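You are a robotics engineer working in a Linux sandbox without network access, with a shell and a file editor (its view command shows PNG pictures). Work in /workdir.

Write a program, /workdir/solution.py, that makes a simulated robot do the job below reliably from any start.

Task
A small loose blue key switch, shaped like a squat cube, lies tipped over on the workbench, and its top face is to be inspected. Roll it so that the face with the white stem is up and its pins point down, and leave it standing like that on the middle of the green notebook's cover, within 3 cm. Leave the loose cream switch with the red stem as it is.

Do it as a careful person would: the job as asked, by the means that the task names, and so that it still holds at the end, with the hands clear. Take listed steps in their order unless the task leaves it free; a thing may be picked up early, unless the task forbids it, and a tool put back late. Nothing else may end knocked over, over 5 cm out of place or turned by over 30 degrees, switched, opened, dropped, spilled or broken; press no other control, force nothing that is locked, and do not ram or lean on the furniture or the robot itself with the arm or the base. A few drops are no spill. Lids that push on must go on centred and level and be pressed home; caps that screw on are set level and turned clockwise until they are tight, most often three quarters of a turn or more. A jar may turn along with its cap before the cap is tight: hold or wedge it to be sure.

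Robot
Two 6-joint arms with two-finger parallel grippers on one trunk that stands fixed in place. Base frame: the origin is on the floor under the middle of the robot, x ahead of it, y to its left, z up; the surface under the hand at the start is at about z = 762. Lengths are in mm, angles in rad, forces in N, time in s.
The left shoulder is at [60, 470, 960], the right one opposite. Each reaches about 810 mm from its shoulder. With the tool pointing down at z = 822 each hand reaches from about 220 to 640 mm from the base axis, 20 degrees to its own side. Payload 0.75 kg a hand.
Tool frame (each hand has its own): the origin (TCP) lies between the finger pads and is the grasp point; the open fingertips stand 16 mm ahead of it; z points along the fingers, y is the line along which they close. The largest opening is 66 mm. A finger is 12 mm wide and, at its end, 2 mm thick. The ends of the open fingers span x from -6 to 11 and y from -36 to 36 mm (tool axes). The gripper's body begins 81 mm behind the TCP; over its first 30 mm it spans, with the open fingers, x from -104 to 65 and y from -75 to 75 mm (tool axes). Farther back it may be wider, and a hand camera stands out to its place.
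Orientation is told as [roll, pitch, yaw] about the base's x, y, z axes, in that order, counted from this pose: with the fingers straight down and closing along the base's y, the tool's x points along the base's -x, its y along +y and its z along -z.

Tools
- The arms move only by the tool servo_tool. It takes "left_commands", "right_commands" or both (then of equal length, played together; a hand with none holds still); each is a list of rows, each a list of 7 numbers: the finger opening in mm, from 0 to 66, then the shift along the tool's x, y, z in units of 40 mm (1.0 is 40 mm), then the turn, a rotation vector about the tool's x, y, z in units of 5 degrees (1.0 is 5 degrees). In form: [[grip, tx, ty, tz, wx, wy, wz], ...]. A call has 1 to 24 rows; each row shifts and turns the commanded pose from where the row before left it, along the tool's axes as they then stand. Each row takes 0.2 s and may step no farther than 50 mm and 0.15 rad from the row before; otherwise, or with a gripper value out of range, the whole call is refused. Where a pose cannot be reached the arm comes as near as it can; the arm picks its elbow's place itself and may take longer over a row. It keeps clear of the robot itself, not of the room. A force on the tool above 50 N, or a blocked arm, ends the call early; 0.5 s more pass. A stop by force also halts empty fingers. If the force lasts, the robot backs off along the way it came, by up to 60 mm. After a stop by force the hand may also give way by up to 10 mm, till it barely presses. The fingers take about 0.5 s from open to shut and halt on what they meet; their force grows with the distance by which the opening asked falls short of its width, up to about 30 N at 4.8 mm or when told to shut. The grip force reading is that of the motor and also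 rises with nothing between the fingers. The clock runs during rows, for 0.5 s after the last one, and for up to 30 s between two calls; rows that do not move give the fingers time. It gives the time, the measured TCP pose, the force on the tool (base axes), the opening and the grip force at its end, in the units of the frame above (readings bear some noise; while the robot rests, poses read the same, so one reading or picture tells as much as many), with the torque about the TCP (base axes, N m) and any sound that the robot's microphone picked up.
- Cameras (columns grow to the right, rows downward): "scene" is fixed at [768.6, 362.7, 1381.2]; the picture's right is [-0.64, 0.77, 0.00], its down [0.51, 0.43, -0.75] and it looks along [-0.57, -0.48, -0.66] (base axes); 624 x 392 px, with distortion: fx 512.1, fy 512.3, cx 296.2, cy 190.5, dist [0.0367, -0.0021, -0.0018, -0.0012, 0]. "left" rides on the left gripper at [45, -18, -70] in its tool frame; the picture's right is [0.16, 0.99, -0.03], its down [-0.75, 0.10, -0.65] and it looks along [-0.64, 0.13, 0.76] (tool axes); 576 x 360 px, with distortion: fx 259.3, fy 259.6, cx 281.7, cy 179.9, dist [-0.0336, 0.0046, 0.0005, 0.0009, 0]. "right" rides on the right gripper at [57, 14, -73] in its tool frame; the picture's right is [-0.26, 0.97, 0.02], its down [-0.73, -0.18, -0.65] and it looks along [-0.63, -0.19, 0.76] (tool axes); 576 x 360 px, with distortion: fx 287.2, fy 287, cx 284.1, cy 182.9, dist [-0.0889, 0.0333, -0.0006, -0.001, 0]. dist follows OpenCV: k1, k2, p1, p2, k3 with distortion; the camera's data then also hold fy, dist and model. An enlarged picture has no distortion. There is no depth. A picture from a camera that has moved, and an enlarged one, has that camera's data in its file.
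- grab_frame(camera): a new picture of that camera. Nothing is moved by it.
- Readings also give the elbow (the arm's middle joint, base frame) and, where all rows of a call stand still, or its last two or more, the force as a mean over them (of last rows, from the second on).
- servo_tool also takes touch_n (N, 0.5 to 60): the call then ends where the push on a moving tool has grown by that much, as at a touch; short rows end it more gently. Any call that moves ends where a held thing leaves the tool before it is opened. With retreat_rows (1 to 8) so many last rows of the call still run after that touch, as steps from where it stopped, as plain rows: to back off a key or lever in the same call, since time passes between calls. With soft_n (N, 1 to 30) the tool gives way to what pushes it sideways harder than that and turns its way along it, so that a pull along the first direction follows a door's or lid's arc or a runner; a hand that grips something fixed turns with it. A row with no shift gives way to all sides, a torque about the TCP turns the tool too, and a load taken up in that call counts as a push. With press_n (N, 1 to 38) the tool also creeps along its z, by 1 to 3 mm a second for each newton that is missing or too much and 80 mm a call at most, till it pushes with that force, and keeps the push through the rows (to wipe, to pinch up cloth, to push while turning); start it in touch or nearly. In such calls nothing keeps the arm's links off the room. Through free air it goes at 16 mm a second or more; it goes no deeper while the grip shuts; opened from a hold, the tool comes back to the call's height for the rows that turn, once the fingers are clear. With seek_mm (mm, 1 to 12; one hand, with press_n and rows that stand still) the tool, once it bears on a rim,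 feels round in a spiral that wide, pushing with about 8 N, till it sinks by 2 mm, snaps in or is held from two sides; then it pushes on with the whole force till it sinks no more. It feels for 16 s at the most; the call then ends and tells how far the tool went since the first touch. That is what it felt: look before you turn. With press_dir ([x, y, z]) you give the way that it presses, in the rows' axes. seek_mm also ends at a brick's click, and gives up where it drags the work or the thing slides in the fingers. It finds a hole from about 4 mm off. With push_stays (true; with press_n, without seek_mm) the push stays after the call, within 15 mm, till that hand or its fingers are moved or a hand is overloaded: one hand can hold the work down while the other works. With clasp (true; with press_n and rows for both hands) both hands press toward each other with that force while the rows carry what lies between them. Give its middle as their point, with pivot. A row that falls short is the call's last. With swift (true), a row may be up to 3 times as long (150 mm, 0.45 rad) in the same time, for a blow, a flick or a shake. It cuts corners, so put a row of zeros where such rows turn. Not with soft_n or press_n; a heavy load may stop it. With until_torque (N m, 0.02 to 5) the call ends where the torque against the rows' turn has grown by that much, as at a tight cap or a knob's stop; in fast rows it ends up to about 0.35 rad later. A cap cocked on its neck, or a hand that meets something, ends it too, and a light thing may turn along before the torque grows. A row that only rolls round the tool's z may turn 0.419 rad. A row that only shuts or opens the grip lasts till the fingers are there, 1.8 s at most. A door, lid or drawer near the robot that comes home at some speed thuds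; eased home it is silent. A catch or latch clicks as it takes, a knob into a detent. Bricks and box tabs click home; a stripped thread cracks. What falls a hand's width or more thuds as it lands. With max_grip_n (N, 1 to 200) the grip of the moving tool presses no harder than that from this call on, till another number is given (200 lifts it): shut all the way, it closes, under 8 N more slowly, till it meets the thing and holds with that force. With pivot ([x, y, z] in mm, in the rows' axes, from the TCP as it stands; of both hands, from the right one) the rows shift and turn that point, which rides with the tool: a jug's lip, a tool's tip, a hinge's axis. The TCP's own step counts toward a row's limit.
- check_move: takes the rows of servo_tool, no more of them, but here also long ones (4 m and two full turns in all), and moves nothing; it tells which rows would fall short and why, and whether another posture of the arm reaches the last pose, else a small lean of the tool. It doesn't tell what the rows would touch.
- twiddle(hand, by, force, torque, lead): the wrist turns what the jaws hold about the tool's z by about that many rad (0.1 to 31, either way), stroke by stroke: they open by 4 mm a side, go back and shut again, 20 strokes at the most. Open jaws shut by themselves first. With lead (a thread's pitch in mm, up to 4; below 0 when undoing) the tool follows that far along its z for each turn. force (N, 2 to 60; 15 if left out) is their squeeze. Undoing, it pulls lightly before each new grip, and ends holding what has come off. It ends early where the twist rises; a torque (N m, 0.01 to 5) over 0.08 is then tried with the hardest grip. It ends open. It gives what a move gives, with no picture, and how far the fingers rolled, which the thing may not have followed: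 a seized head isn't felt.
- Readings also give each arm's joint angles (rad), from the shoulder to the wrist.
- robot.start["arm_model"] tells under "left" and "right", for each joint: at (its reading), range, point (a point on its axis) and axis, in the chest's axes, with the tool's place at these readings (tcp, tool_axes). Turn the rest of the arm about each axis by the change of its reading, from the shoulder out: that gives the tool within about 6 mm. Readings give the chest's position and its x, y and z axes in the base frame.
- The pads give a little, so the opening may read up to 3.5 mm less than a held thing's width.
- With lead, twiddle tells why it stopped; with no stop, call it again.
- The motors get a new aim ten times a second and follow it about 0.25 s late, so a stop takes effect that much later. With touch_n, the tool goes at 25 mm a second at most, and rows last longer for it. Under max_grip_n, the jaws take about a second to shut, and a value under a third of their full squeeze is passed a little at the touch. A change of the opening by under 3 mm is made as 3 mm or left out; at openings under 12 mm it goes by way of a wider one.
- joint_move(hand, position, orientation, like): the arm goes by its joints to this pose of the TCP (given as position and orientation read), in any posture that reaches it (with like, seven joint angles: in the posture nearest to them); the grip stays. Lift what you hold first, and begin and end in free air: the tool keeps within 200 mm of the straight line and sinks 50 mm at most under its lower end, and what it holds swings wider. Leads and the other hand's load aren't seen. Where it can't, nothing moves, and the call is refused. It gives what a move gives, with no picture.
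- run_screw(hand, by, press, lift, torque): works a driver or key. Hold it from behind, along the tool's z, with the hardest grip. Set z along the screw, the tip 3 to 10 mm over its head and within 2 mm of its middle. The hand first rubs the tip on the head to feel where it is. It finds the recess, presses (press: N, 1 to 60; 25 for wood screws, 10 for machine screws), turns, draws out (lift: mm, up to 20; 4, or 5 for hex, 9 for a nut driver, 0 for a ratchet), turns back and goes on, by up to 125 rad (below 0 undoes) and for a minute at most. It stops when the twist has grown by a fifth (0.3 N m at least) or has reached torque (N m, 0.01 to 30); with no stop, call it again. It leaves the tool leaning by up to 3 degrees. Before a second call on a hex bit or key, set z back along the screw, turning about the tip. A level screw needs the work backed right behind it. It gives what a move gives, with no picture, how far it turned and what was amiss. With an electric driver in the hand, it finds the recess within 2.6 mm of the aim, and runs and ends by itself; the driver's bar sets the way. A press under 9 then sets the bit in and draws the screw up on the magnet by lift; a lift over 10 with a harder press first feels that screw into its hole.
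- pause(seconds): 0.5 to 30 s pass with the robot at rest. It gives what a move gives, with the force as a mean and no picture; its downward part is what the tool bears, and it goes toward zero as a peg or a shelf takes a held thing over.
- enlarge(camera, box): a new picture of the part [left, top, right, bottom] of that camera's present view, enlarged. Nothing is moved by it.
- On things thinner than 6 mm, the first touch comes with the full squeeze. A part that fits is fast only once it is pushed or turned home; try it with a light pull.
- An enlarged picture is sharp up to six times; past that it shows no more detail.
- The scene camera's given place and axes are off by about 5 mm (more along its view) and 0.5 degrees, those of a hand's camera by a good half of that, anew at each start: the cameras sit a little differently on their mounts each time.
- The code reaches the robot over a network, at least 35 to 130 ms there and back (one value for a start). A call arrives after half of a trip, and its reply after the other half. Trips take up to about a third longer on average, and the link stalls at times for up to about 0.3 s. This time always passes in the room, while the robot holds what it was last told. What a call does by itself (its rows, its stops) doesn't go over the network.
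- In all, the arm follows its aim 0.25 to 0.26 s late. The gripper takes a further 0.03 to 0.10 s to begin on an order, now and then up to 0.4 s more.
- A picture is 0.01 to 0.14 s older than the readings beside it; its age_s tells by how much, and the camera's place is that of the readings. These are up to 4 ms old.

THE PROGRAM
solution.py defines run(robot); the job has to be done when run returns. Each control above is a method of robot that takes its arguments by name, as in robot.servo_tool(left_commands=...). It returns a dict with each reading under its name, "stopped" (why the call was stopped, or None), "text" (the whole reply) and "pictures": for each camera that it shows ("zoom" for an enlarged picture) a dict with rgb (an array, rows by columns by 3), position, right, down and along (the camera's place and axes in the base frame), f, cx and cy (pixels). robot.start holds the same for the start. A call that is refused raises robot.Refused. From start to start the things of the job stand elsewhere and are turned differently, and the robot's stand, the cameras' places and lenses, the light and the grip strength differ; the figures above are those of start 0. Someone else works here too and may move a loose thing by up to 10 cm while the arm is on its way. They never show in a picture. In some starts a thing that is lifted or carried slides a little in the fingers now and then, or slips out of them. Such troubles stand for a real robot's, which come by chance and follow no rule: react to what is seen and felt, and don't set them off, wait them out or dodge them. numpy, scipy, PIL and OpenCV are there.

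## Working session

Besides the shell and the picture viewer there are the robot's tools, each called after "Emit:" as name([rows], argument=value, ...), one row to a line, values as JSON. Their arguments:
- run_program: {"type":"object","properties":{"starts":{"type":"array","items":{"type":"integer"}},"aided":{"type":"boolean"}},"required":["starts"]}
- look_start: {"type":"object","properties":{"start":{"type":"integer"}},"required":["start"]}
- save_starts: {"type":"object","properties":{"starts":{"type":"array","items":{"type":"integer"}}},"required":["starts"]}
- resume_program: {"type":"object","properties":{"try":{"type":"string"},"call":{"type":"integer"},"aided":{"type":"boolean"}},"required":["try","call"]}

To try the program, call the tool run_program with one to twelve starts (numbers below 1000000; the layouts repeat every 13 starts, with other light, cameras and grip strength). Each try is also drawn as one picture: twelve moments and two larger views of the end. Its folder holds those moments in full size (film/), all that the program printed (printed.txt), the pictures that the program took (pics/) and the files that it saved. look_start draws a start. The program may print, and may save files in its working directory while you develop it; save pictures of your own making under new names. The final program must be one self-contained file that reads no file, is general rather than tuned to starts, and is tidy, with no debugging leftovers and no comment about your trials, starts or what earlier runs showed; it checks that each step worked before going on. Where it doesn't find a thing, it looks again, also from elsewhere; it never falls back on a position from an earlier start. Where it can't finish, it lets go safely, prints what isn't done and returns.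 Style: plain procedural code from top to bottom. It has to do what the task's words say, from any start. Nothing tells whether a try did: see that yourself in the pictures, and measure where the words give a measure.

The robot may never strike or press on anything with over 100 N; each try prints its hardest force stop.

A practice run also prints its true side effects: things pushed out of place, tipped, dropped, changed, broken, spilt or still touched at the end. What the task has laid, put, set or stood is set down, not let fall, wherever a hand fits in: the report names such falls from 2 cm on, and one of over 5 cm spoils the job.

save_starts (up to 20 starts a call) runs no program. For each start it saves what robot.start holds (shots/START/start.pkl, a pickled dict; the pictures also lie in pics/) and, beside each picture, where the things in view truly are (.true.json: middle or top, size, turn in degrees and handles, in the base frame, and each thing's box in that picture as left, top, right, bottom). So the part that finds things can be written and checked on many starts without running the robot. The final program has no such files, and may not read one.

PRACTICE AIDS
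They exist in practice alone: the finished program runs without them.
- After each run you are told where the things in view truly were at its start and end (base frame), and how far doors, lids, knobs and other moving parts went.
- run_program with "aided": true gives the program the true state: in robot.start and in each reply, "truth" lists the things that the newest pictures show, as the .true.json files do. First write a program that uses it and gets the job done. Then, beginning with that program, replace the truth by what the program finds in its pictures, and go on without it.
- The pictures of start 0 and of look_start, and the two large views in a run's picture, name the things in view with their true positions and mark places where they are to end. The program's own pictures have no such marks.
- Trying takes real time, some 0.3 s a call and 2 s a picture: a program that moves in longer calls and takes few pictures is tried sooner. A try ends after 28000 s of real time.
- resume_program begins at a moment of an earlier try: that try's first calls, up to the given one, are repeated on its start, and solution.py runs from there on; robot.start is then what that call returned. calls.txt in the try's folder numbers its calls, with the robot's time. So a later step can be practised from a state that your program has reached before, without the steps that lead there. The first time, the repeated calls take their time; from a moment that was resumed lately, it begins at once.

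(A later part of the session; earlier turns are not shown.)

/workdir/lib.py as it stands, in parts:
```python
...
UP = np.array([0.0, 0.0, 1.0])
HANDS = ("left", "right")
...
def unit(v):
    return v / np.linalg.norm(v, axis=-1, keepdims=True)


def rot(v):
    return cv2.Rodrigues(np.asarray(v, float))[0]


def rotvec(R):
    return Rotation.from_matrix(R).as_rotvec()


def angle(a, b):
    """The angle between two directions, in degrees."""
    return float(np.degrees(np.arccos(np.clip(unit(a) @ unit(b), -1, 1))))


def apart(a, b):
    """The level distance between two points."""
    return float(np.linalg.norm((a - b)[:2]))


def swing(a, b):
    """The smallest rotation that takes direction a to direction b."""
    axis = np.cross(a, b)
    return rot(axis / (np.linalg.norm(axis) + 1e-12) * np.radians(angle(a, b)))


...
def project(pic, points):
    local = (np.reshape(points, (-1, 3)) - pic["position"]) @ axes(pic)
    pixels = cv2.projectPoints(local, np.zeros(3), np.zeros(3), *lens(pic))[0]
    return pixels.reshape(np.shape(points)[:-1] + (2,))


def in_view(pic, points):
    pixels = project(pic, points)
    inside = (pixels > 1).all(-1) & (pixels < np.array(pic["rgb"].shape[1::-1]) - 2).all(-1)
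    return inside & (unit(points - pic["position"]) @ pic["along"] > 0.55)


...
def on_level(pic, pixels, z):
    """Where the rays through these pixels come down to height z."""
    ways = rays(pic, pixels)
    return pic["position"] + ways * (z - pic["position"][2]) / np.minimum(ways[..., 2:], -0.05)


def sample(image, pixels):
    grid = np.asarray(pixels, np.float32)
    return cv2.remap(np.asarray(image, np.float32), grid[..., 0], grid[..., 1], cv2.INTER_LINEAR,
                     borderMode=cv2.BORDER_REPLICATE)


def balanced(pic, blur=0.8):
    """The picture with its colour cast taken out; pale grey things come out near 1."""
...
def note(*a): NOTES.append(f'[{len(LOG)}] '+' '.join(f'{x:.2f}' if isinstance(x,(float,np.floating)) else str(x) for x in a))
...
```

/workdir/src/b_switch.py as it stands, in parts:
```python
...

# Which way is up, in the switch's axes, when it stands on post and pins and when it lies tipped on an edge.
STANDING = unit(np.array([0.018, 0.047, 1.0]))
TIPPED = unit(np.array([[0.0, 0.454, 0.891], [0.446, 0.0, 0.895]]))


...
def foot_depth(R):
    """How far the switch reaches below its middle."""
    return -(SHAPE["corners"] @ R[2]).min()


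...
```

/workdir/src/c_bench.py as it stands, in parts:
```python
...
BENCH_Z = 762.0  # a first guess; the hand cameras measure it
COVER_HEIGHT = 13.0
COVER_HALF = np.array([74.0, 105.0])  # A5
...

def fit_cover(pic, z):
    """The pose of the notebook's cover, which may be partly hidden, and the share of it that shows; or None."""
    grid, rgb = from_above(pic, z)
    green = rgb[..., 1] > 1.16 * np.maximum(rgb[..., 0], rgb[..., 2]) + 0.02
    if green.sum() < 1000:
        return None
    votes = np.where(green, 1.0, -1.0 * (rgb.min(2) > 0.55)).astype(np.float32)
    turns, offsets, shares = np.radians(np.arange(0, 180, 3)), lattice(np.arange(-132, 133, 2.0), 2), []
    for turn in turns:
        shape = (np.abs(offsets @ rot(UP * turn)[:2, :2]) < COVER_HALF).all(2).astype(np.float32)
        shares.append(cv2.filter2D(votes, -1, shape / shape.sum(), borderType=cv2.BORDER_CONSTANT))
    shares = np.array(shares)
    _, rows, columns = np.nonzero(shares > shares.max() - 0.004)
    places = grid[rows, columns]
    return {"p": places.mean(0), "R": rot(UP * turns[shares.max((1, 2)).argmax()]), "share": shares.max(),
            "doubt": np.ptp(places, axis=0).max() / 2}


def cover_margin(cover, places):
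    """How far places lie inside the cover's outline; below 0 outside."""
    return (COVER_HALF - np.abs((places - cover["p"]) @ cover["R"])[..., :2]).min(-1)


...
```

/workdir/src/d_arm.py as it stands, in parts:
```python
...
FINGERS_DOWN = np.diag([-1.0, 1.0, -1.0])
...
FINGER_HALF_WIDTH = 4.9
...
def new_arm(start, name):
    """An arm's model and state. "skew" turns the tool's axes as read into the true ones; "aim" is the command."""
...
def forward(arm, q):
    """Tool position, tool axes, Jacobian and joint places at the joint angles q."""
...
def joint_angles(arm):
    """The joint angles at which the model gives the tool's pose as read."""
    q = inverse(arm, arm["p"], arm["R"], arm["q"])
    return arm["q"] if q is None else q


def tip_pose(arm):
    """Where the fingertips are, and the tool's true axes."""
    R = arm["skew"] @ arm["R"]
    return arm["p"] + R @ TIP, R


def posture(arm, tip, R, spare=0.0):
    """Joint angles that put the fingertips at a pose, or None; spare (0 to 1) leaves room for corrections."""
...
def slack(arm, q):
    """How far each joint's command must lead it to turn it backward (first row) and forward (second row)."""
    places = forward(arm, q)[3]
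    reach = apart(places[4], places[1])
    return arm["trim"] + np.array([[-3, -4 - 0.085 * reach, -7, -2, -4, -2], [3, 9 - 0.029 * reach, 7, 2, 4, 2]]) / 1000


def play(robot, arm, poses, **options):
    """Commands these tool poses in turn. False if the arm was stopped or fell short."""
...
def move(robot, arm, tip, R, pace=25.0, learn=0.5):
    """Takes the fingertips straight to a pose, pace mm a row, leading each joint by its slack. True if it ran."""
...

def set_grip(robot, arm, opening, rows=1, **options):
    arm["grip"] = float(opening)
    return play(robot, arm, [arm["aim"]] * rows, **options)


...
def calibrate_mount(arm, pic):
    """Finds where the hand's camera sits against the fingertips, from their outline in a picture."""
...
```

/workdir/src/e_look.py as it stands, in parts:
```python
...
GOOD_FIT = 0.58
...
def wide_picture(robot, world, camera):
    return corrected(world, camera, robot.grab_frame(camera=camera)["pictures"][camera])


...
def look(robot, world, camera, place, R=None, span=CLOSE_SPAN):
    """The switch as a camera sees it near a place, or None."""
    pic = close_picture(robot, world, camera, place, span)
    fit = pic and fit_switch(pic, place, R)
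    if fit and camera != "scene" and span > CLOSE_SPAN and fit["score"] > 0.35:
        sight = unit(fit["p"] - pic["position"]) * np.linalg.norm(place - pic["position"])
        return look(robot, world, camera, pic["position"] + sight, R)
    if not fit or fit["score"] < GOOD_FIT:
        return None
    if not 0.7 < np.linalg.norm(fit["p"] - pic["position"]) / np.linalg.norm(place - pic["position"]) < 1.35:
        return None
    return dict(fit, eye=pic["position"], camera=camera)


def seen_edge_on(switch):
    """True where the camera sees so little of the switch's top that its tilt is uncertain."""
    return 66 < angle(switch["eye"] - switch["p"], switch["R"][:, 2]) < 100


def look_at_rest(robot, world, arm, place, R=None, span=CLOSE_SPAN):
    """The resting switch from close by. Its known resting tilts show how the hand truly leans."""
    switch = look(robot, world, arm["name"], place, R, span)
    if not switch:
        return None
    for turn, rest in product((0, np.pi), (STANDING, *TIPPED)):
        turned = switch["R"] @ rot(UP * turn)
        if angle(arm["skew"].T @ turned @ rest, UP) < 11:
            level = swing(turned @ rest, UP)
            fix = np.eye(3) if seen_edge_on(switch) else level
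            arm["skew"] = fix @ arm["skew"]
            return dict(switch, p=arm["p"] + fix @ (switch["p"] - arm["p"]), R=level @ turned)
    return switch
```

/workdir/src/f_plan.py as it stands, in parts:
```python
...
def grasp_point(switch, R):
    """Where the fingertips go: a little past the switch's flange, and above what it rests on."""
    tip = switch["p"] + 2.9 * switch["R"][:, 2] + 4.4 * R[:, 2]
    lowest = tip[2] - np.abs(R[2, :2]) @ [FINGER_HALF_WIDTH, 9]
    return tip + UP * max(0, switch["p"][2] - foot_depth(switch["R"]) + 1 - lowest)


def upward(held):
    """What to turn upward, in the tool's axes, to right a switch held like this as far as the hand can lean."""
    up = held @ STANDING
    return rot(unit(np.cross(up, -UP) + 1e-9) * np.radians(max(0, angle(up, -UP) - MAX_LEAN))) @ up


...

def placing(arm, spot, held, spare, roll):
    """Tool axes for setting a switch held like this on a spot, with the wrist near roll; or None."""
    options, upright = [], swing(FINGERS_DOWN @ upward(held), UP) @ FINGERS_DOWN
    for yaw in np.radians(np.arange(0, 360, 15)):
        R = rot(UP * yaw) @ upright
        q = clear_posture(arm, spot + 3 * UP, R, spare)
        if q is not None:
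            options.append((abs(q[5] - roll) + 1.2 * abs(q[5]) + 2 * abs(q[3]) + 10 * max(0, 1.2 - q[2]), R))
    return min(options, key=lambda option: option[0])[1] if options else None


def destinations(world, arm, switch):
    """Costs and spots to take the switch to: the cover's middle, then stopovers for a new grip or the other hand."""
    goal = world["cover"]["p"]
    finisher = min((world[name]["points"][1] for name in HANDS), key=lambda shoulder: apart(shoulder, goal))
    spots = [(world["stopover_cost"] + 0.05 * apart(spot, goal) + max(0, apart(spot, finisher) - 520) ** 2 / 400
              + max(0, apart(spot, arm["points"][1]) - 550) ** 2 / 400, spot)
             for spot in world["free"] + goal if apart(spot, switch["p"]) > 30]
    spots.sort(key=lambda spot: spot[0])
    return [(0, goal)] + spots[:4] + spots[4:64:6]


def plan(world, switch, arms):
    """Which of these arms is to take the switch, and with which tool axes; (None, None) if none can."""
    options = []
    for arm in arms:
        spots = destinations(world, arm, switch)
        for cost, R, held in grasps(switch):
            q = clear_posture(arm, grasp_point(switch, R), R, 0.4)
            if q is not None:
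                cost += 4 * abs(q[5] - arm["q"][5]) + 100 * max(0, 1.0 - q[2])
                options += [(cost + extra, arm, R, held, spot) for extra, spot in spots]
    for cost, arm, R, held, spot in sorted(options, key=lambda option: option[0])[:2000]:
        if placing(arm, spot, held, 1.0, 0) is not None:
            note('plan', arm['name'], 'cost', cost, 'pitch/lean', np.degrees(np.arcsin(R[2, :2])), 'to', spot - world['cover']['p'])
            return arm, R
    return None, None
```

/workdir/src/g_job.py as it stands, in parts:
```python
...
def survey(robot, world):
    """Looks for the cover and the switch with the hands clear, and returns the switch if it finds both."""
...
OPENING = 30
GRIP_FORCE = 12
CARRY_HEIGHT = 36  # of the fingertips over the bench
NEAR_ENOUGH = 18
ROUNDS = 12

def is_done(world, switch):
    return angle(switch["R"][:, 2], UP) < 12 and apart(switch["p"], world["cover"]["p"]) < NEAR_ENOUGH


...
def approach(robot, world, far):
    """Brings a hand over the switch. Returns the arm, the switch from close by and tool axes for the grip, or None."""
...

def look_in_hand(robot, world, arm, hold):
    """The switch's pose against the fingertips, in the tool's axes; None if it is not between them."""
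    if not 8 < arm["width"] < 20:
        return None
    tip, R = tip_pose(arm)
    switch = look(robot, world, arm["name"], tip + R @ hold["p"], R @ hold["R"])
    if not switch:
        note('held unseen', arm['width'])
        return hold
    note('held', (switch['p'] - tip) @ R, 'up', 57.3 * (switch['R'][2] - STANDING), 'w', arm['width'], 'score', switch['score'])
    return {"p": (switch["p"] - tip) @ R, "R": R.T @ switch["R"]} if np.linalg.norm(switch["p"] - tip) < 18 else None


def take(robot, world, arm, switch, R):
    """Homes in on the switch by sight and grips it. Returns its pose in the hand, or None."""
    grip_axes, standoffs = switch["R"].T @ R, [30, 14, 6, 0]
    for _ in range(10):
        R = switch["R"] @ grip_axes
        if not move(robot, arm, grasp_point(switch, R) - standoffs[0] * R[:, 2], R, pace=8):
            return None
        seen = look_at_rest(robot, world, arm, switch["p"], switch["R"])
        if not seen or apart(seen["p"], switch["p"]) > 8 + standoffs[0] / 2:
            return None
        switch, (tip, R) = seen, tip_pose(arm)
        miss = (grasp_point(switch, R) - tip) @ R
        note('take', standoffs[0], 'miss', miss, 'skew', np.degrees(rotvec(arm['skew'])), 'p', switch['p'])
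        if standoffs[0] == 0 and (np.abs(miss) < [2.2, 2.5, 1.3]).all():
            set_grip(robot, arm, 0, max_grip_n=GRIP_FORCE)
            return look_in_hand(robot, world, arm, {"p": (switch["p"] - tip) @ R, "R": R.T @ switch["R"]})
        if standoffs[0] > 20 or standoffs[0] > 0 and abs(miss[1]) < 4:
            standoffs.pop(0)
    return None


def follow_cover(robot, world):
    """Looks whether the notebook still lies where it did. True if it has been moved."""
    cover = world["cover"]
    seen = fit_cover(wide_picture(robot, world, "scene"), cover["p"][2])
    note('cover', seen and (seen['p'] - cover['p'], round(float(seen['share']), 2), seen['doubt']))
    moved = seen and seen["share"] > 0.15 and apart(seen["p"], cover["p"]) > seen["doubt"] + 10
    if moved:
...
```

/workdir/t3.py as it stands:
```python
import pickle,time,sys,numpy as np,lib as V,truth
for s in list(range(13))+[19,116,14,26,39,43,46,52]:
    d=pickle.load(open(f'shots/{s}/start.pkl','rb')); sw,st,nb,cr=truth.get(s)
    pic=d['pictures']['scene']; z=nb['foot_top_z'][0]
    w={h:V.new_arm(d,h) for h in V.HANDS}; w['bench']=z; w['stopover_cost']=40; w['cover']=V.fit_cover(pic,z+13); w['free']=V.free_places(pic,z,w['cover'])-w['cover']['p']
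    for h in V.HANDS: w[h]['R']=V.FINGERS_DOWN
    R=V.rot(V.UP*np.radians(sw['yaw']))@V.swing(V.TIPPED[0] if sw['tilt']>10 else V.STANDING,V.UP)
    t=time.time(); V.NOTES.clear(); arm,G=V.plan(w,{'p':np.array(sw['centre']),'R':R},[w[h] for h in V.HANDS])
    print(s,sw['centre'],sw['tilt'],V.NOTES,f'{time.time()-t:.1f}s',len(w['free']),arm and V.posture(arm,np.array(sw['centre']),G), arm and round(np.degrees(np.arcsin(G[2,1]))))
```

```bash
cd /workdir && python3 - <<'EOF'
s=open('src/c_bench.py').read()
s=s.replace('''def fit_cover(pic, z):''','''def is_green(rgb):
    return rgb[..., 1] > 1.14 * np.maximum(rgb[..., 0], rgb[..., 2]) + 0.02


def fit_cover(pic, z):''').replace('''    green = rgb[..., 1] > 1.16 * np.maximum(rgb[..., 0], rgb[..., 2]) + 0.02
''','''    green = is_green(rgb)
''')
s=s.replace('''def cover_margin(''','''def trace_cover(pic, cover):
    """The cover's full pose from its edges in a near view; None where too few of them show."""
    rgb, p, R = balanced(pic, 0.6), cover["p"], cover["R"]
    normals = np.repeat([[1, 0, 0], [-1, 0, 0], [0, 1, 0], [0, -1, 0]], 60, axis=0)
    rim = (normals + np.cross(UP, normals) * np.tile(np.linspace(-0.9, 0.9, 60), 4)[:, None]) * [*COVER_HALF, 0]
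    for span, width in ((30, 4), (20, 4), (12, 6), (6, 12), (4, 16), (3, 16), (2.5, 16), (2.5, 16)):
        points, outward, steps = p + rim @ R.T, normals @ R.T, np.linspace(-span, span, 41)
        lines = points[:, None] + steps[:, None] * outward[:, None]
        colours = sample(rgb, project(pic, lines)) * in_view(pic, lines)[..., None]
        green, pale = is_green(colours), colours.min(2)
        rise = (pale[:, width:] - pale[:, :-width]) * (green[:, :-width] & ~green[:, width:])
        at_edge = np.abs(np.arange(0.5, 40) - rise.argmax(1)[:, None] - width / 2) < width / 2 + 1
        slope = np.diff(pale).clip(0) ** 2 * at_edge + 1e-12
        sight = points - pic["position"]
        across = unit(np.cross(sight, np.cross(outward, R[:, 2])))
        gaps = slope @ (steps[1:] + steps[:-1]) / (2 * slope.sum(1)) * (outward * across).sum(1)
        effect, step = np.hstack([across, np.cross(points - p, across)]), np.zeros(6)
        damping = span * np.diag([0.01, 0.01, 0.03, 100, 100, 100])
        for _ in range(4):
            trust = (rise.max(1) > 0.15) / (1 + ((gaps - effect @ step) / (0.2 * span)) ** 2)
            weighted = effect.T * trust * 130 ** 2 / (sight ** 2).sum(1)
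            step = np.linalg.solve(weighted @ effect + damping, weighted @ gaps)
        p, R = p + step[:3], rot(step[3:]) @ R
    spread = np.sqrt(np.diag(np.linalg.inv(weighted @ effect + damping / 100)))
    note('trace', p - cover['p'], np.degrees(rotvec(swing(R[:, 2], UP)))[:2], 'sd', spread * [1, 1, 1, 57, 57, 57], trust.sum())
    sound = (spread < [6, 6, 0.9, 0.03, 0.03, 0.05]).all() and trust.sum() > 40
    return {"p": p, "R": R} if sound and angle(R[:, 2], UP) < 11 and abs(p[2] - cover["p"][2]) < 16 else None


def cover_margin(''')
open('src/c_bench.py','w').write(s)

s=open('src/b_switch.py').read()
s=s.replace('''TIPPED = unit(np.array([[0.0, 0.454, 0.891], [0.446, 0.0, 0.895]]))
''','''TIPPED = unit(np.array([[0.0, 0.454, 0.891], [0.446, 0.0, 0.895], [0.184, 0.25, 0.951]]))
# It is set down with the post a shade lower than the pins: landing on the pins would rock it over the post.
LANDING = unit(STANDING + [0.026, 0.04, 0.0])
''').replace("lies tipped on an edge.","lies tipped over.")
open('src/b_switch.py','w').write(s)

s=open('src/d_arm.py').read()
s=s.replace('''def set_grip(robot, arm, opening, rows=1, **options):
    arm["grip"] = float(opening)
    return play(robot, arm, [arm["aim"]] * rows, **options)
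''','''def settle(robot, arm):
    """Puts the command in the middle of each joint's slack, so that the hand neither creeps nor presses."""
    q = joint_angles(arm)
    arm["lead"] = slack(arm, q).mean(0)
    play(robot, arm, [forward(arm, q + arm["lead"])[:2]])


def set_grip(robot, arm, opening, **options):
    arm["grip"] = opening
    play(robot, arm, [arm["aim"]], **options)
''')
open('src/d_arm.py','w').write(s)

s=open('src/e_look.py').read()
s=s.replace('''fit["score"] < GOOD_FIT:''','''fit["score"] < (GOOD_FIT if R is None else GOOD_FIT - 0.06):''')
a=s.index('    for turn, rest in product((0, np.pi)')
s=s[:a]+'''    poses = product((switch["R"], switch["R"] @ rot(UP * np.pi)), (STANDING, *TIPPED))
    off, turned, rest = min(((angle(turned @ rest, UP) + 6 * (turned is not switch["R"]), turned, rest)
                             for turned, rest in poses), key=lambda option: option[0])
    if angle(arm["skew"].T @ turned @ rest, UP) > 11:
        return switch
    level = swing(turned @ rest, UP)
    fix = np.eye(3) if seen_edge_on(switch) else level
    arm["skew"] = fix @ arm["skew"]
    return dict(switch, p=arm["p"] + fix @ (switch["p"] - arm["p"]), R=level @ turned)

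'''.replace("off, turned","_, turned").replace("                             for turned","                           for turned")
open('src/e_look.py','w').write(s)

s=open('src/f_plan.py').read()
s=s.replace("held @ STANDING","held @ LANDING")
s=s.replace('''def placing(arm, spot, held, spare, roll):
    """Tool axes for setting a switch held like this on a spot, with the wrist near roll; or None."""
    options, upright = [], swing(FINGERS_DOWN @ upward(held), UP) @ FINGERS_DOWN
''','''def placing(arm, spot, held, spare):
    """Tool axes for setting a switch held like this on a spot, with the arm at ease; or None."""
    options, now = [], tip_pose(arm)[1]
    upright = swing(now @ upward(held), UP) @ now
''').replace('''            options.append((abs(q[5] - roll) + 1.2 * abs(q[5]) + 2 * abs(q[3]) + 10 * max(0, 1.2 - q[2]), R))''','''            options.append((0.5 * (yaw > 0) + 0.5 * q[5] ** 2 + abs(q[3]) + 3 * max(0, 1.2 - q[2]), R))''').replace("held, 1.0, 0)","held, 1.0)")
s=s.replace('''    return [(0, goal)] + spots[:4]''','''    nearly = goal + 9 * unit((arm["points"][1] - goal) * [1, 1, 0])
    return [(0, goal), (35, nearly)] + spots[:4]''')
open('src/f_plan.py','w').write(s)

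s=open('src/g_job.py').read()
a=s.index('def look_in_hand(')
s=s[:a]+'''def look_in_hand(robot, world, arm, hold):
    """The switch's pose against the fingertips, in the tool's axes; None if it is not between them."""
    if not 8 < arm["width"] < 21:
        note('empty', arm['width'])
        return None
    tip, R = tip_pose(arm)
    switch = look(robot, world, arm["name"], tip + R @ hold["p"], R @ hold["R"])
    if not switch:
        note('held unseen', arm['width'])
        return hold
    note('held', (switch['p'] - tip) @ R, 'up', 57.3 * (switch['R'][2] - LANDING)[:2], 'w', arm['width'], 'score', switch['score'], 'view', angle(switch["eye"] - switch["p"], switch["R"][:, 2]))
    seen = {"p": (switch["p"] - tip) @ R, "R": R.T @ switch["R"]}
    if seen_edge_on(switch) and angle(seen["R"][:, 2], hold["R"][:, 2]) < 9:
        seen["R"] = hold["R"]
    return seen if np.linalg.norm(seen["p"]) < 18 else None


def take(robot, world, arm, switch, R):
    """Homes in on the switch by sight and grips it. Returns its pose in the hand, or None."""
    grip_axes, standoffs = switch["R"].T @ R, [30, 14, 6, 0]
    for attempt in range(10):
        R, standoff = switch["R"] @ grip_axes, standoffs[0]
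        if not move(robot, arm, grasp_point(switch, R) - standoff * R[:, 2], R, pace=8):
            return None
        if standoff == 0:
            settle(robot, arm)
        seen = look_at_rest(robot, world, arm, switch["p"], switch["R"])
        if not seen or apart(seen["p"], switch["p"]) > 8 + standoff / 2:
            return None
        if angle(seen["R"][:, 2], switch["R"][:, 2]) > 12:
            return None
        switch, (tip, R) = seen, tip_pose(arm)
        miss = np.abs((grasp_point(switch, R) - tip) @ R)
        note('take', standoff, 'miss', (grasp_point(switch, R) - tip) @ R, 'skew', np.degrees(rotvec(arm['skew']))[:2], 'p', switch['p'])
        if standoff == 0 and (miss < np.array([1.2, 1.8, 0.7]) + 0.2 * attempt).all():
            set_grip(robot, arm, 0, max_grip_n=GRIP_FORCE)
            return look_in_hand(robot, world, arm, {"p": (switch["p"] - tip) @ R, "R": R.T @ switch["R"]})
        if standoff > 20 or standoff > 0 and miss[1] < 4:
            standoffs.pop(0)
    return None


def follow_cover(robot, world):
    """Looks whether the notebook still lies where it did, and notes its new place if it does not."""
    cover = world["cover"]
    seen = fit_cover(wide_picture(robot, world, "scene"), cover["p"][2])
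    note('cover', seen and (seen['p'] - cover['p'], round(float(seen['share']), 2), float(seen['doubt'])))
    if seen and seen["share"] > 0.15 and apart(seen["p"], cover["p"]) > seen["doubt"] + 10:
        cover.update(seen)


def carry(robot, world, arm, switch, hold):
    """Lifts the switch a little, rolls it and brings it over its next spot. Returns spot and hold, or None if lost."""
    tip, R = tip_pose(arm)
    height = max(world["bench"] + CARRY_HEIGHT, tip[2] + 15)
    move(robot, arm, tip + R[:, 2] * (height - tip[2]) / R[2, 2], R, pace=10)
    for _ in range(5):
        hold = look_in_hand(robot, world, arm, hold)
        if not hold:
            return None
        follow_cover(robot, world)
        options = ((spot, placing(arm, spot, hold["R"], spare))
                   for (_, spot), spare in product(destinations(world, arm, switch), (0.9, 0.4)))
        spot, R = next((option for option in options if option[1] is not None), (None, None))
        if spot is None:
            break
        above, (tip, now) = np.append((spot - R @ hold["p"])[:2], height), tip_pose(arm)
        if apart(above, tip) < 10 and np.linalg.norm(rotvec(R @ now.T)) < 0.1:
            return spot, hold
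        note('carry', spot, 'pitch/lean', np.degrees(np.arcsin(R[2, :2])))
        move(robot, arm, above, R, pace=20)
    tip = tip_pose(arm)[0]
    return np.append(tip[:2], world["bench"] + COVER_HEIGHT * (cover_margin(world["cover"], tip) > -15)), hold


def landing_pose(arm, spot, hold):
    """The fingertips' pose at which the held switch just touches a spot."""
    R = tip_pose(arm)[1]
    R = swing(R @ upward(hold["R"]), UP) @ R
    tip = spot + foot_depth(R @ hold["R"]) * UP - R @ hold["p"]
    return tip + UP * max(0, spot[2] + np.abs(R[2, :2]) @ [FINGER_HALF_WIDTH, 9] - tip[2]), R


def sight_cover(robot, world, arm):
    """The cover's middle as the hand's camera shows it, or None. The level cover shows how the hand truly leans."""
    seen = trace_cover(wide_picture(robot, world, arm["name"]), world["cover"])
    if not seen:
        return None
    fix = swing(seen["R"][:, 2], UP)
    arm["skew"] = fix @ arm["skew"]
    world["cover"].update(p=arm["p"] + fix @ (seen["p"] - arm["p"]), R=fix @ seen["R"])
    return world["cover"]["p"] + world["cover_rise"] * UP


def lower(robot, arm, tip, R, heights):
    """Steps down through these heights over tip. Returns where the hand was borne up, or None if it stayed free."""
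    trail = []
    for height in heights:
        if not move(robot, arm, tip + height * UP, R, learn=0):
            play(robot, arm, [(arm["aim"][0] - 2 * UP, arm["aim"][1])])
        trail.append((tip_pose(arm)[0][2], arm["support"]))
        zs, forces = np.transpose(trail)
        note('lower', height, tip_pose(arm)[0] - tip, arm['support'])
        if len(trail) > 2 and zs[-3] - zs[-1] < 1.2 and forces[-1] - forces[:-1][-4:].min() > 1.5:
            return tip_pose(arm)[0]
    return None


def set_down(robot, world, arm, spot, hold):
    """Sets the switch on a spot and lets go without pressing on it. Returns the switch as it then rests, or None."""
    on_middle, sighted = apart(spot, world["cover"]["p"]) < NEAR_ENOUGH, None
    for height in (12, 6):
        middle = sight_cover(robot, world, arm) if on_middle else None
        if middle is not None:
            sighted, toward = middle, unit((arm["points"][1] - middle) * [1, 1, 0])
            spots = [middle + short * toward for short in range(0, 50, 4)]
            spot = next((at for at in spots if posture(arm, *landing_pose(arm, at, hold), 0.3) is not None), spot)
        tip, R = landing_pose(arm, spot, hold)
        move(robot, arm, tip + (12 if sighted is None else height) * UP, R, pace=8)
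        hold = look_in_hand(robot, world, arm, hold)
        if not hold:
            return None
    tip, R = landing_pose(arm, spot, hold)
    touch = lower(robot, arm, tip, R, np.arange(10.5, -25, -1.5) if sighted is None else LAST_GAP + np.array([3, 1.5, 0]))
    if touch is not None:
        tip, R = touch, tip_pose(arm)[1]
        move(robot, arm, tip + 4 * UP, R)
        lower(robot, arm, tip, R, LAST_GAP + np.array([1.2, 0]))
    if tip_pose(arm)[0][2] > tip[2] + LAST_GAP + 0.8:
        lower(robot, arm, tip, R, [LAST_GAP - 0.7])
    settle(robot, arm)
    note('release', tip_pose(arm)[0] - tip, 'up', 57.3 * ((tip_pose(arm)[1] @ hold['R'])[2] - LANDING)[:2], 'skew', np.degrees(rotvec(arm['skew']))[:2])
    set_grip(robot, arm, OPENING)
    tip, R = tip_pose(arm)
    move(robot, arm, tip - 18 * R[:, 2], R, pace=6)
    switch = look_at_rest(robot, world, arm, tip + R @ hold["p"], R @ hold["R"])
    if switch and sighted is not None:
        world["cover_rise"] += 0.7 * np.clip(switch["p"][2] - foot_depth(switch["R"]) - sighted[2], -5, 5)
    note('RESULT', 'middle' if on_middle else 'stopover', switch and (round(angle(switch['R'][:, 2], UP)), switch['p'] - foot_depth(switch['R']) * UP - spot), 'skew', np.degrees(rotvec(arm['skew']))[:2])
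    return switch


def withdraw(robot, arm):
    """Opens the fingers and draws them back along themselves."""
    if arm["grip"] < OPENING:
        set_grip(robot, arm, OPENING)
    tip, R = tip_pose(arm)
    if not move(robot, arm, tip - 40 * R[:, 2], R, pace=10):
        play(robot, arm, [(arm["p"] - back * R[:, 2], arm["R"]) for back in range(10, 80, 10)])


def handle(robot, world, far):
    """Takes the switch and sets it down once. True if the hand's camera then shows the job done."""
    near = approach(robot, world, far)
    if not near:
        return False
    arm, switch, R = near
    if not is_done(world, switch):
        hold = take(robot, world, arm, switch, R)
        arrival = hold and carry(robot, world, arm, switch, hold)
        switch = arrival and set_down(robot, world, arm, *arrival)
        world["last_seen"] = switch["p"] if switch else np.append(tip_pose(arm)[0][:2], world["bench"] + 12)
    withdraw(robot, arm)
    return bool(switch) and is_done(world, switch)


def run(robot):
    scene = robot.start["pictures"]["scene"]
    world = {"bench": BENCH_Z, "cover": fit_cover(scene, BENCH_Z + COVER_HEIGHT), "cover_rise": 0.5,
             "scene_shift": np.zeros(3), "last_seen": on_level(scene, np.array([scene["cx"], scene["cy"]]), BENCH_Z),
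             "handled": False, "stopover_cost": 40}
    for name in HANDS:
        world[name] = new_arm(robot.start, name)
        calibrate_mount(world[name], robot.start["pictures"][name])
    confirmations = misses = 0
    for rounds_left in range(ROUNDS, -1, -1):
        switch = survey(robot, world)
        if confirmations > 1 or confirmations and switch and is_done(world, switch):
            print("The blue switch stands, stem up, on the middle of the notebook's cover.")
            return
        misses = 0 if switch else misses + 1
        if misses > 1:
            print("Not done: the blue switch or the green notebook cannot be found.")
            return
        if switch and rounds_left:
            confirmations = confirmations + 1 if handle(robot, world, switch) else 0
            world["stopover_cost"] += 60
    print("Not done: the blue switch does not stand on the middle of the notebook's cover.")
'''
s=s.replace("NEAR_ENOUGH = 18\n","LAST_GAP = 0.9  # left under the switch as the fingers open: pressed down, it would spring over\nNEAR_ENOUGH = 18\n").replace("ROUNDS = 12","ROUNDS = 6")
open('src/g_job.py','w').write(s)
EOF
sh build.sh; OMP_NUM_THREADS=1 python3 t3.py | head -13 | cut -c1-130; OMP_NUM_THREADS=1 python3 -c "
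import pickle,lib as V
for d in ('2','3'):
  for w in pickle.load(open(f'runs/009_start{d}/wide.pkl','rb'))[::2]: V.NOTES.clear(); r=V.trace_cover(w[0],w[1]); print(V.NOTES,r and r['p'])
"
```

```text
0 [437.0, 180.0, 767.0] 27 ['[0] plan left cost 63.06 pitch/lean [-12.  -0.] to [-108.  115.  -13.]'] 0.2s 331 [ 0.7  0.7  1.5 -0.
1 [515.0, 79.0, 758.0] 27 ['[0] plan left cost 103.69 pitch/lean [-0. -6.] to [-55. 158. -13.]'] 0.1s 522 [ 0.7  1.1  0.8 -0.   1.
2 [301.0, -164.0, 763.0] 27 ['[0] plan right cost 11.70 pitch/lean [12. -0.] to [0. 0. 0.]'] 0.2s 206 [ 1.   0.6  1.7 -0.1  1.  -0
3 [384.0, 213.0, 757.0] 27 ['[0] plan left cost 14.51 pitch/lean [-12.  -0.] to [0. 0. 0.]'] 0.2s 523 [ 0.8  0.6  1.8 -0.3  0.8  2
4 [593.0, 115.0, 774.0] 27 ['[0] plan left cost 85.36 pitch/lean [-24.  -0.] to [-105.3  144.7  -13. ]'] 0.1s 652 [ 0.6  1.   1.  
5 [284.0, -11.0, 771.0] 27 ['[0] plan right cost 9.43 pitch/lean [-12.  -0.] to [0. 0. 0.]'] 0.2s 550 [ 1.1  0.6  1.6 -0.   0.7  0
6 [457.0, -151.0, 764.0] 27 ['[0] plan right cost 12.10 pitch/lean [12.  0.] to [0. 0. 0.]'] 0.2s 809 [0.6 0.9 1.2 0.2 1.2 0.9] 0
7 [583.0, 110.0, 762.0] 27 ['[0] plan left cost 196.21 pitch/lean [11.7 12. ] to [-46. 193. -13.]'] 0.1s 398 [ 0.6  1.   0.9  0.  
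8 [481.0, 215.0, 768.0] 27 ['[0] plan left cost 62.95 pitch/lean [12.  0.] to [-105.1  111.1  -13. ]'] 0.3s 297 [0.5 0.7 1.5 0.3 0
9 [427.0, 109.0, 760.0] 27 ['[0] plan left cost 61.28 pitch/lean [12.  0.] to [-41.1 162.9 -13. ]'] 0.2s 252 [0.7 0.7 1.4 0.2 0.9 
10 [275.0, -140.0, 758.0] 27 ['[0] plan right cost 13.88 pitch/lean [12. -0.] to [0. 0. 0.]'] 0.2s 190 [0.9 0.5 2.  0.3 0.6 1.7] 0
11 [384.0, -24.0, 759.0] 3 ['[0] plan right cost 4.93 pitch/lean [0. 1.] to [0. 0. 0.]'] 0.4s 204 [ 0.9  0.9  1.1 -0.   1.1  1.7] 
12 [301.0, 138.0, 767.0] 27 ['[0] plan right cost 34.27 pitch/lean [-24.  -0.] to [0. 0. 0.]'] 0.2s 468 [ 1.2  1.   0.9  0.1  0.8 
['[0] trace [-2.6 -4.8 -2.3] [0.4 0.1] sd [1.  1.  0.3 0.4 0.5 0.5] 110.95'] [ 426.9 -329.7  768.9]
['[0] trace [  0.8 -10.1  -2.4] [-0.  -0.3] sd [0.7 0.9 0.2 0.4 0.3 0.4] 113.61'] [ 430.2 -335.1  768.8]
['[0] trace [-0.7 -2.9 -1.7] [ 1.  -1.2] sd [1.2 1.  0.3 0.4 0.5 0.5] 107.83'] [ 430.3 -335.5  768.7]
['[0] trace [-0.7 -3.3 -1.7] [ 0.7 -1. ] sd [1.1 1.  0.3 0.4 0.5 0.4] 112.55'] [ 432.7 -341.2  768.6]
['[0] trace [ 1.2 -7.6 -1.7] [ 0.7 -0.6] sd [0.9 0.8 0.2 0.4 0.4 0.4] 114.16'] [ 434.5 -345.5  768.6]
['[0] trace [0.8 5.2 4.9] [ 0.5 -2. ] sd [1.7 0.7 0.4 0.4 0.5 0.4] 70.77'] [392.4 -28.  768.9]
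['[0] trace [-0.6  2.   6. ] [-1.  -0.7] sd [1.5 0.7 0.5 0.5 0.5 0.3] 75.10'] [391.  -31.1 770. ]
['[0] trace [ 0.7  1.  -3.4] [0.9 0.7] sd [54.9 41.5  7.  26.7 17.4  0.7] 49.50'] None
['[0] trace [ 1.6  3.7 -3.2] [-0.6 -1.7] sd [1.2 2.3 0.3 0.8 0.5 1. ] 90.58'] [395.5 -35.8 764.8]
['[0] trace [11.8 -2.2 -3.6] [ 0.3 -0.8] sd [0.7 0.9 0.3 0.3 0.5 0.6] 95.35'] [405.6 -41.6 764.4]
```

Emit:
run_program(starts=[0,1,2,3,4,7])

```text
start 0: the program ran to its end; ended at 123 s after 94 calls; force stops 0; side effects: none; picture: runs/012_start0/film.png
truly, at the start (base frame, mm): spare low key switch middle [437.0, 180.0, 767.0], turned -24.0 degrees; notebook middle [399.0, -94.0, 768.0], turned -7.0 degrees; key stem middle [436.0, 178.0, 773.0], slid to -0.0 (shut 0.0, open 3.0); key stem middle [366.0, 364.0, 778.0], slid to -0.0 (shut 0.0, open 4.0); spare key switch middle [366.0, 364.0, 769.0], turned -96.0 degrees; row wire middle [520.0, 305.0, 765.0], turned -86.0 degrees; row wire middle [529.0, 309.0, 765.0], turned -86.0 degrees; row wire middle [537.0, 329.0, 765.0], turned -86.0 degrees; black test lead middle [621.0, -212.0, 769.0]; row wire middle [545.0, 341.0, 765.0], turned -86.0 degrees; row four number seven low key switch middle [587.0, 302.0, 777.0], turned 116.0 degrees; row four number six low key switch middle [595.0, 285.0, 777.0], turned 116.0 degrees; row four number eight low key switch middle [579.0, 318.0, 777.0], turned 116.0 degrees; row four number five low key switch middle [603.0, 269.0, 777.0], turned 116.0 degrees; row four number nine low key switch middle [571.0, 334.0, 777.0], turned 116.0 degrees; row four number four low key switch middle [611.0, 252.0, 777.0], turned 116.0 degrees
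truly, at the end (base frame, mm): spare low key switch middle [403.0, -92.0, 780.0], turned -38.0 degrees; notebook middle [399.0, -94.0, 768.0], turned -7.0 degrees; alcohol bottle cap middle [479.0, -492.0, 880.0], turned 26.0 degrees; key stem middle [366.0, 364.0, 778.0], slid to -0.0 (shut 0.0, open 4.0); spare key switch middle [366.0, 364.0, 769.0], turned -96.0 degrees; alcohol bottle middle [479.0, -492.0, 823.0], turned 26.0 degrees; row four number eleven low key switch middle [554.0, 367.0, 777.0], turned 116.0 degrees; row wire middle [520.0, 305.0, 765.0], turned -86.0 degrees; row wire middle [537.0, 329.0, 765.0], turned -86.0 degrees; row wire middle [545.0, 341.0, 765.0], turned -86.0 degrees; row wire middle [529.0, 309.0, 765.0], turned -86.0 degrees; row three number ten key switch middle [571.0, 375.0, 776.0], turned 116.0 degrees; row four number ten low key switch middle [563.0, 351.0, 777.0], turned 116.0 degrees; row two number eleven key switch middle [581.0, 396.0, 776.0], turned 116.0 degrees; row three number nine key switch middle [579.0, 359.0, 776.0], turned 116.0 degrees; row four number nine low key switch middle [571.0, 334.0, 777.0], turned 116.0 degrees
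truly, parts that move: key stem slides from 0 (shut) to 3 (open) mm: -0 at the start, -0 to -0 on the way, -0 at the end; key stem slides from 0 (shut) to 4 (open) mm: -0 at the start, -0 to -0 on the way, -0 at the end
The blue switch stands, stem up, on the middle of the notebook's cover.

start 1: the program ran to its end; ended at 117 s after 99 calls; force stops 0; side effects: none; picture: runs/012_start1/film.png
truly, at the start (base frame, mm): spare low key switch middle [515.0, 79.0, 758.0], turned -30.0 degrees; notebook middle [364.0, -121.0, 759.0], turned 17.0 degrees; key stem middle [424.0, 164.0, 769.0], slid to -0.0 (shut 0.0, open 4.0); spare key switch middle [424.0, 164.0, 760.0], turned -38.0 degrees; key stem middle [513.0, 76.0, 764.0], slid to -0.0 (shut 0.0, open 3.0); row four number one low key switch middle [554.0, 30.0, 768.0], turned 39.0 degrees; row wire middle [572.0, 85.0, 756.0], turned -94.0 degrees; row four number two low key switch middle [568.0, 42.0, 768.0], turned 39.0 degrees; row wire middle [582.0, 105.0, 756.0], turned -94.0 degrees; row four number three low key switch middle [582.0, 53.0, 768.0], turned 39.0 degrees; row wire middle [592.0, 115.0, 756.0], turned -94.0 degrees; row three number one key switch middle [572.0, 22.0, 767.0], turned 39.0 degrees; row four number four low key switch middle [596.0, 65.0, 768.0], turned 39.0 degrees; row three number two key switch middle [594.0, 39.0, 767.0], turned 39.0 degrees; row four number five low key switch middle [610.0, 76.0, 768.0], turned 39.0 degrees; row two number one key switch middle [580.0, 4.0, 767.0], turned 39.0 degrees
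truly, at the end (base frame, mm): spare low key switch middle [368.0, -122.0, 771.0], turned 4.0 degrees; notebook middle [364.0, -121.0, 759.0], turned 17.0 degrees; alcohol bottle cap middle [460.0, -483.0, 871.0], turned -103.0 degrees; alcohol bottle middle [460.0, -483.0, 814.0], turned -103.0 degrees; black test lead middle [610.0, -444.0, 760.0]; key stem middle [424.0, 164.0, 769.0], slid to -0.0 (shut 0.0, open 4.0); red test lead middle [605.0, -550.0, 760.0]; spare key switch middle [424.0, 164.0, 760.0], turned -38.0 degrees; key stem middle [368.0, -122.0, 777.0], slid to -0.0 (shut 0.0, open 3.0); diode tray middle [614.0, -279.0, 760.0], turned -94.0 degrees
truly, parts that move: key stem slides from 0 (shut) to 4 (open) mm: -0 at the start, -0 to -0 on the way, -0 at the end; key stem slides from 0 (shut) to 3 (open) mm: -0 at the start, -0 to -0 on the way, -0 at the end
The blue switch stands, stem up, on the middle of the notebook's cover.

start 2: the program ran to its end; ended at 56 s after 47 calls; force stops 0; side effects: none; picture: runs/012_start2/film.png
truly, at the start (base frame, mm): spare low key switch middle [301.0, -164.0, 763.0], turned 167.0 degrees; notebook middle [422.0, -328.0, 764.0], turned -19.0 degrees; key stem middle [302.0, -161.0, 768.0], slid to -0.0 (shut 0.0, open 3.0); spare key switch middle [449.0, 141.0, 765.0], turned -47.0 degrees; alcohol bottle cap middle [423.0, -564.0, 876.0], turned 9.0 degrees; alcohol bottle middle [423.0, -564.0, 819.0], turned 9.0 degrees; row four number one low key switch middle [634.0, -37.0, 773.0], turned 81.0 degrees; row four number two low key switch middle [637.0, -19.0, 773.0], turned 81.0 degrees; row four number three low key switch middle [639.0, -1.0, 773.0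], turned 81.0 degrees; row four number four low key switch middle [642.0, 17.0, 773.0], turned 81.0 degrees; row four number five low key switch middle [645.0, 35.0, 773.0], turned 81.0 degrees; row three number one key switch middle [653.0, -31.0, 772.0], turned 81.0 degrees; row four number six low key switch middle [648.0, 53.0, 773.0], turned 81.0 degrees; row three number two key switch middle [658.0, -4.0, 772.0], turned 81.0 degrees; row three number three key switch middle [660.0, 14.0, 772.0], turned 81.0 degrees; row four number seven low key switch middle [651.0, 72.0, 773.0], turned 81.0 degrees
truly, at the end (base frame, mm): spare low key switch middle [420.0, -330.0, 776.0], turned 92.0 degrees; notebook middle [422.0, -328.0, 764.0], turned -19.0 degrees; alcohol bottle cap middle [423.0, -564.0, 876.0], turned 9.0 degrees; alcohol bottle middle [423.0, -564.0, 819.0], turned 9.0 degrees; key stem middle [420.0, -330.0, 782.0], slid to -0.0 (shut 0.0, open 3.0); spare key switch middle [449.0, 141.0, 765.0], turned -47.0 degrees; red test lead middle [619.0, -617.0, 765.0]; black test lead middle [650.0, -481.0, 765.0]
truly, parts that move: key stem slides from 0 (shut) to 3 (open) mm: -0 at the start, -0 to -0 on the way, -0 at the end
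The blue switch stands, stem up, on the middle of the notebook's cover.

start 3: the program ran to its end; ended at 59 s after 47 calls; force stops 0; side effects: none; picture: runs/012_start3/film.png
truly, at the start (base frame, mm): spare low key switch middle [384.0, 213.0, 757.0], turned -32.0 degrees; notebook middle [396.0, -26.0, 759.0], turned 62.0 degrees; key stem middle [383.0, 210.0, 763.0], slid to -0.0 (shut 0.0, open 3.0); key stem middle [421.0, 185.0, 768.0], slid to -0.0 (shut 0.0, open 4.0); spare key switch middle [421.0, 185.0, 760.0], turned -97.0 degrees; row four number twelve low key switch middle [639.0, 207.0, 768.0], turned 83.0 degrees; row four number eleven low key switch middle [637.0, 189.0, 768.0], turned 83.0 degrees; row four number ten low key switch middle [635.0, 171.0, 768.0], turned 83.0 degrees; row three number eleven key switch middle [657.0, 205.0, 766.0], turned 83.0 degrees; row four number nine low key switch middle [633.0, 153.0, 768.0], turned 83.0 degrees; row three number ten key switch middle [655.0, 187.0, 766.0], turned 83.0 degrees; row three number nine key switch middle [653.0, 169.0, 766.0], turned 83.0 degrees; row four number eight low key switch middle [631.0, 135.0, 768.0], turned 83.0 degrees; row four number one low key switch middle [616.0, 7.0, 768.0], turned 83.0 degrees; row two number eleven key switch middle [675.0, 199.0, 766.0], turned 83.0 degrees; row three number eight key switch middle [651.0, 151.0, 766.0], turned 83.0 degrees
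truly, at the end (base frame, mm): spare low key switch middle [395.0, -23.0, 771.0], turned 29.0 degrees; notebook middle [396.0, -26.0, 759.0], turned 62.0 degrees; alcohol bottle cap middle [512.0, -433.0, 871.0], turned -125.0 degrees; alcohol bottle middle [512.0, -433.0, 814.0], turned -125.0 degrees; spare key switch middle [421.0, 185.0, 760.0], turned -97.0 degrees
truly, parts that move: key stem slides from 0 (shut) to 3 (open) mm: -0 at the start, -0 to -0 on the way, -0 at the end; key stem slides from 0 (shut) to 4 (open) mm: -0 at the start, -0 to -0 on the way, -0 at the end; row four number one key stem slides from 0 (shut) to 3 (open) mm: -0 at the start, -0 to -0 on the way, -0 at the end; row four number two key stem slides from 0 (shut) to 3 (open) mm: -0 at the start, -0 to -0 on the way, -0 at the end; row four number three key stem slides from 0 (shut) to 3 (open) mm: -0 at the start, -0 to -0 on the way, -0 at the end; row four number four key stem slides from 0 (shut) to 3 (open) mm: -0 at the start, -0 to -0 on the way, -0 at the end
The blue switch stands, stem up, on the middle of the notebook's cover.

start 4: the program ran to its end; ended at 136 s after 137 calls; force stops 0; side effects: none; picture: runs/012_start4/film.png
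truly, at the start (base frame, mm): spare low key switch middle [593.0, 115.0, 774.0], turned -112.0 degrees; notebook middle [509.0, -122.0, 776.0], turned 43.0 degrees; spare key switch middle [479.0, 246.0, 777.0], turned -109.0 degrees; key stem middle [590.0, 116.0, 780.0], slid to -0.0 (shut 0.0, open 3.0); row four number twelve low key switch middle [642.0, 262.0, 785.0], turned 120.0 degrees; row four number eleven low key switch middle [651.0, 246.0, 785.0], turned 120.0 degrees; row four number ten low key switch middle [660.0, 230.0, 785.0], turned 120.0 degrees; row four number nine low key switch middle [669.0, 214.0, 785.0], turned 120.0 degrees; row three number eleven key switch middle [658.0, 271.0, 783.0], turned 120.0 degrees; row three number ten key switch middle [667.0, 255.0, 783.0], turned 120.0 degrees; row four number eight low key switch middle [678.0, 199.0, 785.0], turned 120.0 degrees; row three number nine key switch middle [676.0, 239.0, 783.0], turned 120.0 degrees; row four number seven low key switch middle [687.0, 183.0, 785.0], turned 120.0 degrees; row three number eight key switch middle [685.0, 223.0, 783.0], turned 120.0 degrees; row two number eleven key switch middle [676.0, 276.0, 783.0], turned 120.0 degrees; row four number six low key switch middle [696.0, 167.0, 785.0], turned 120.0 degrees
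truly, at the end (base frame, mm): spare low key switch middle [511.0, -121.0, 787.0], turned 114.0 degrees; notebook middle [509.0, -122.0, 776.0], turned 43.0 degrees; alcohol bottle cap middle [579.0, -430.0, 888.0], turned -153.0 degrees; alcohol bottle middle [579.0, -430.0, 831.0], turned -153.0 degrees; key stem middle [479.0, 246.0, 785.0], slid to -0.0 (shut 0.0, open 4.0); spare key switch middle [479.0, 246.0, 777.0], turned -109.0 degrees
truly, parts that move: key stem slides from 0 (shut) to 3 (open) mm: -0 at the start, -0 to -0 on the way, -0 at the end; key stem slides from 0 (shut) to 4 (open) mm: -0 at the start, -0 to -0 on the way, -0 at the end
The blue switch stands, stem up, on the middle of the notebook's cover.

start 7: the program ran to its end; ended at 198 s after 158 calls; force stops 0; side effects: none; picture: runs/012_start7/film.png
truly, at the start (base frame, mm): spare low key switch middle [583.0, 110.0, 762.0], turned 96.0 degrees; notebook middle [437.0, -157.0, 763.0], turned 156.0 degrees; soldering iron cord middle [713.0, 616.0, 761.0]; socket block switch middle [741.0, 922.0, 809.0], turned to 13.0 degrees (shut -13.0, open 13.0); alcohol bottle cap middle [531.0, -419.0, 875.0], turned 176.0 degrees
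truly, at the end (base frame, mm): spare low key switch middle [431.0, -154.0, 775.0], turned -32.0 degrees; notebook middle [434.0, -155.0, 763.0], turned 156.0 degrees; alcohol bottle cap middle [531.0, -419.0, 875.0], turned 176.0 degrees; alcohol bottle middle [531.0, -419.0, 818.0], turned 176.0 degrees; spare key switch middle [487.0, 234.0, 764.0], turned -104.0 degrees
truly, parts that move: socket block switch turns from -13 (shut) to 13 (open) degrees: 13 at the start, 13 to 13 on the way, 13 at the end; key stem slides from 0 (shut) to 3 (open) mm: -0 at the start, -0 to -0 on the way, -0 at the end
The blue switch stands, stem up, on the middle of the notebook's cover.
```

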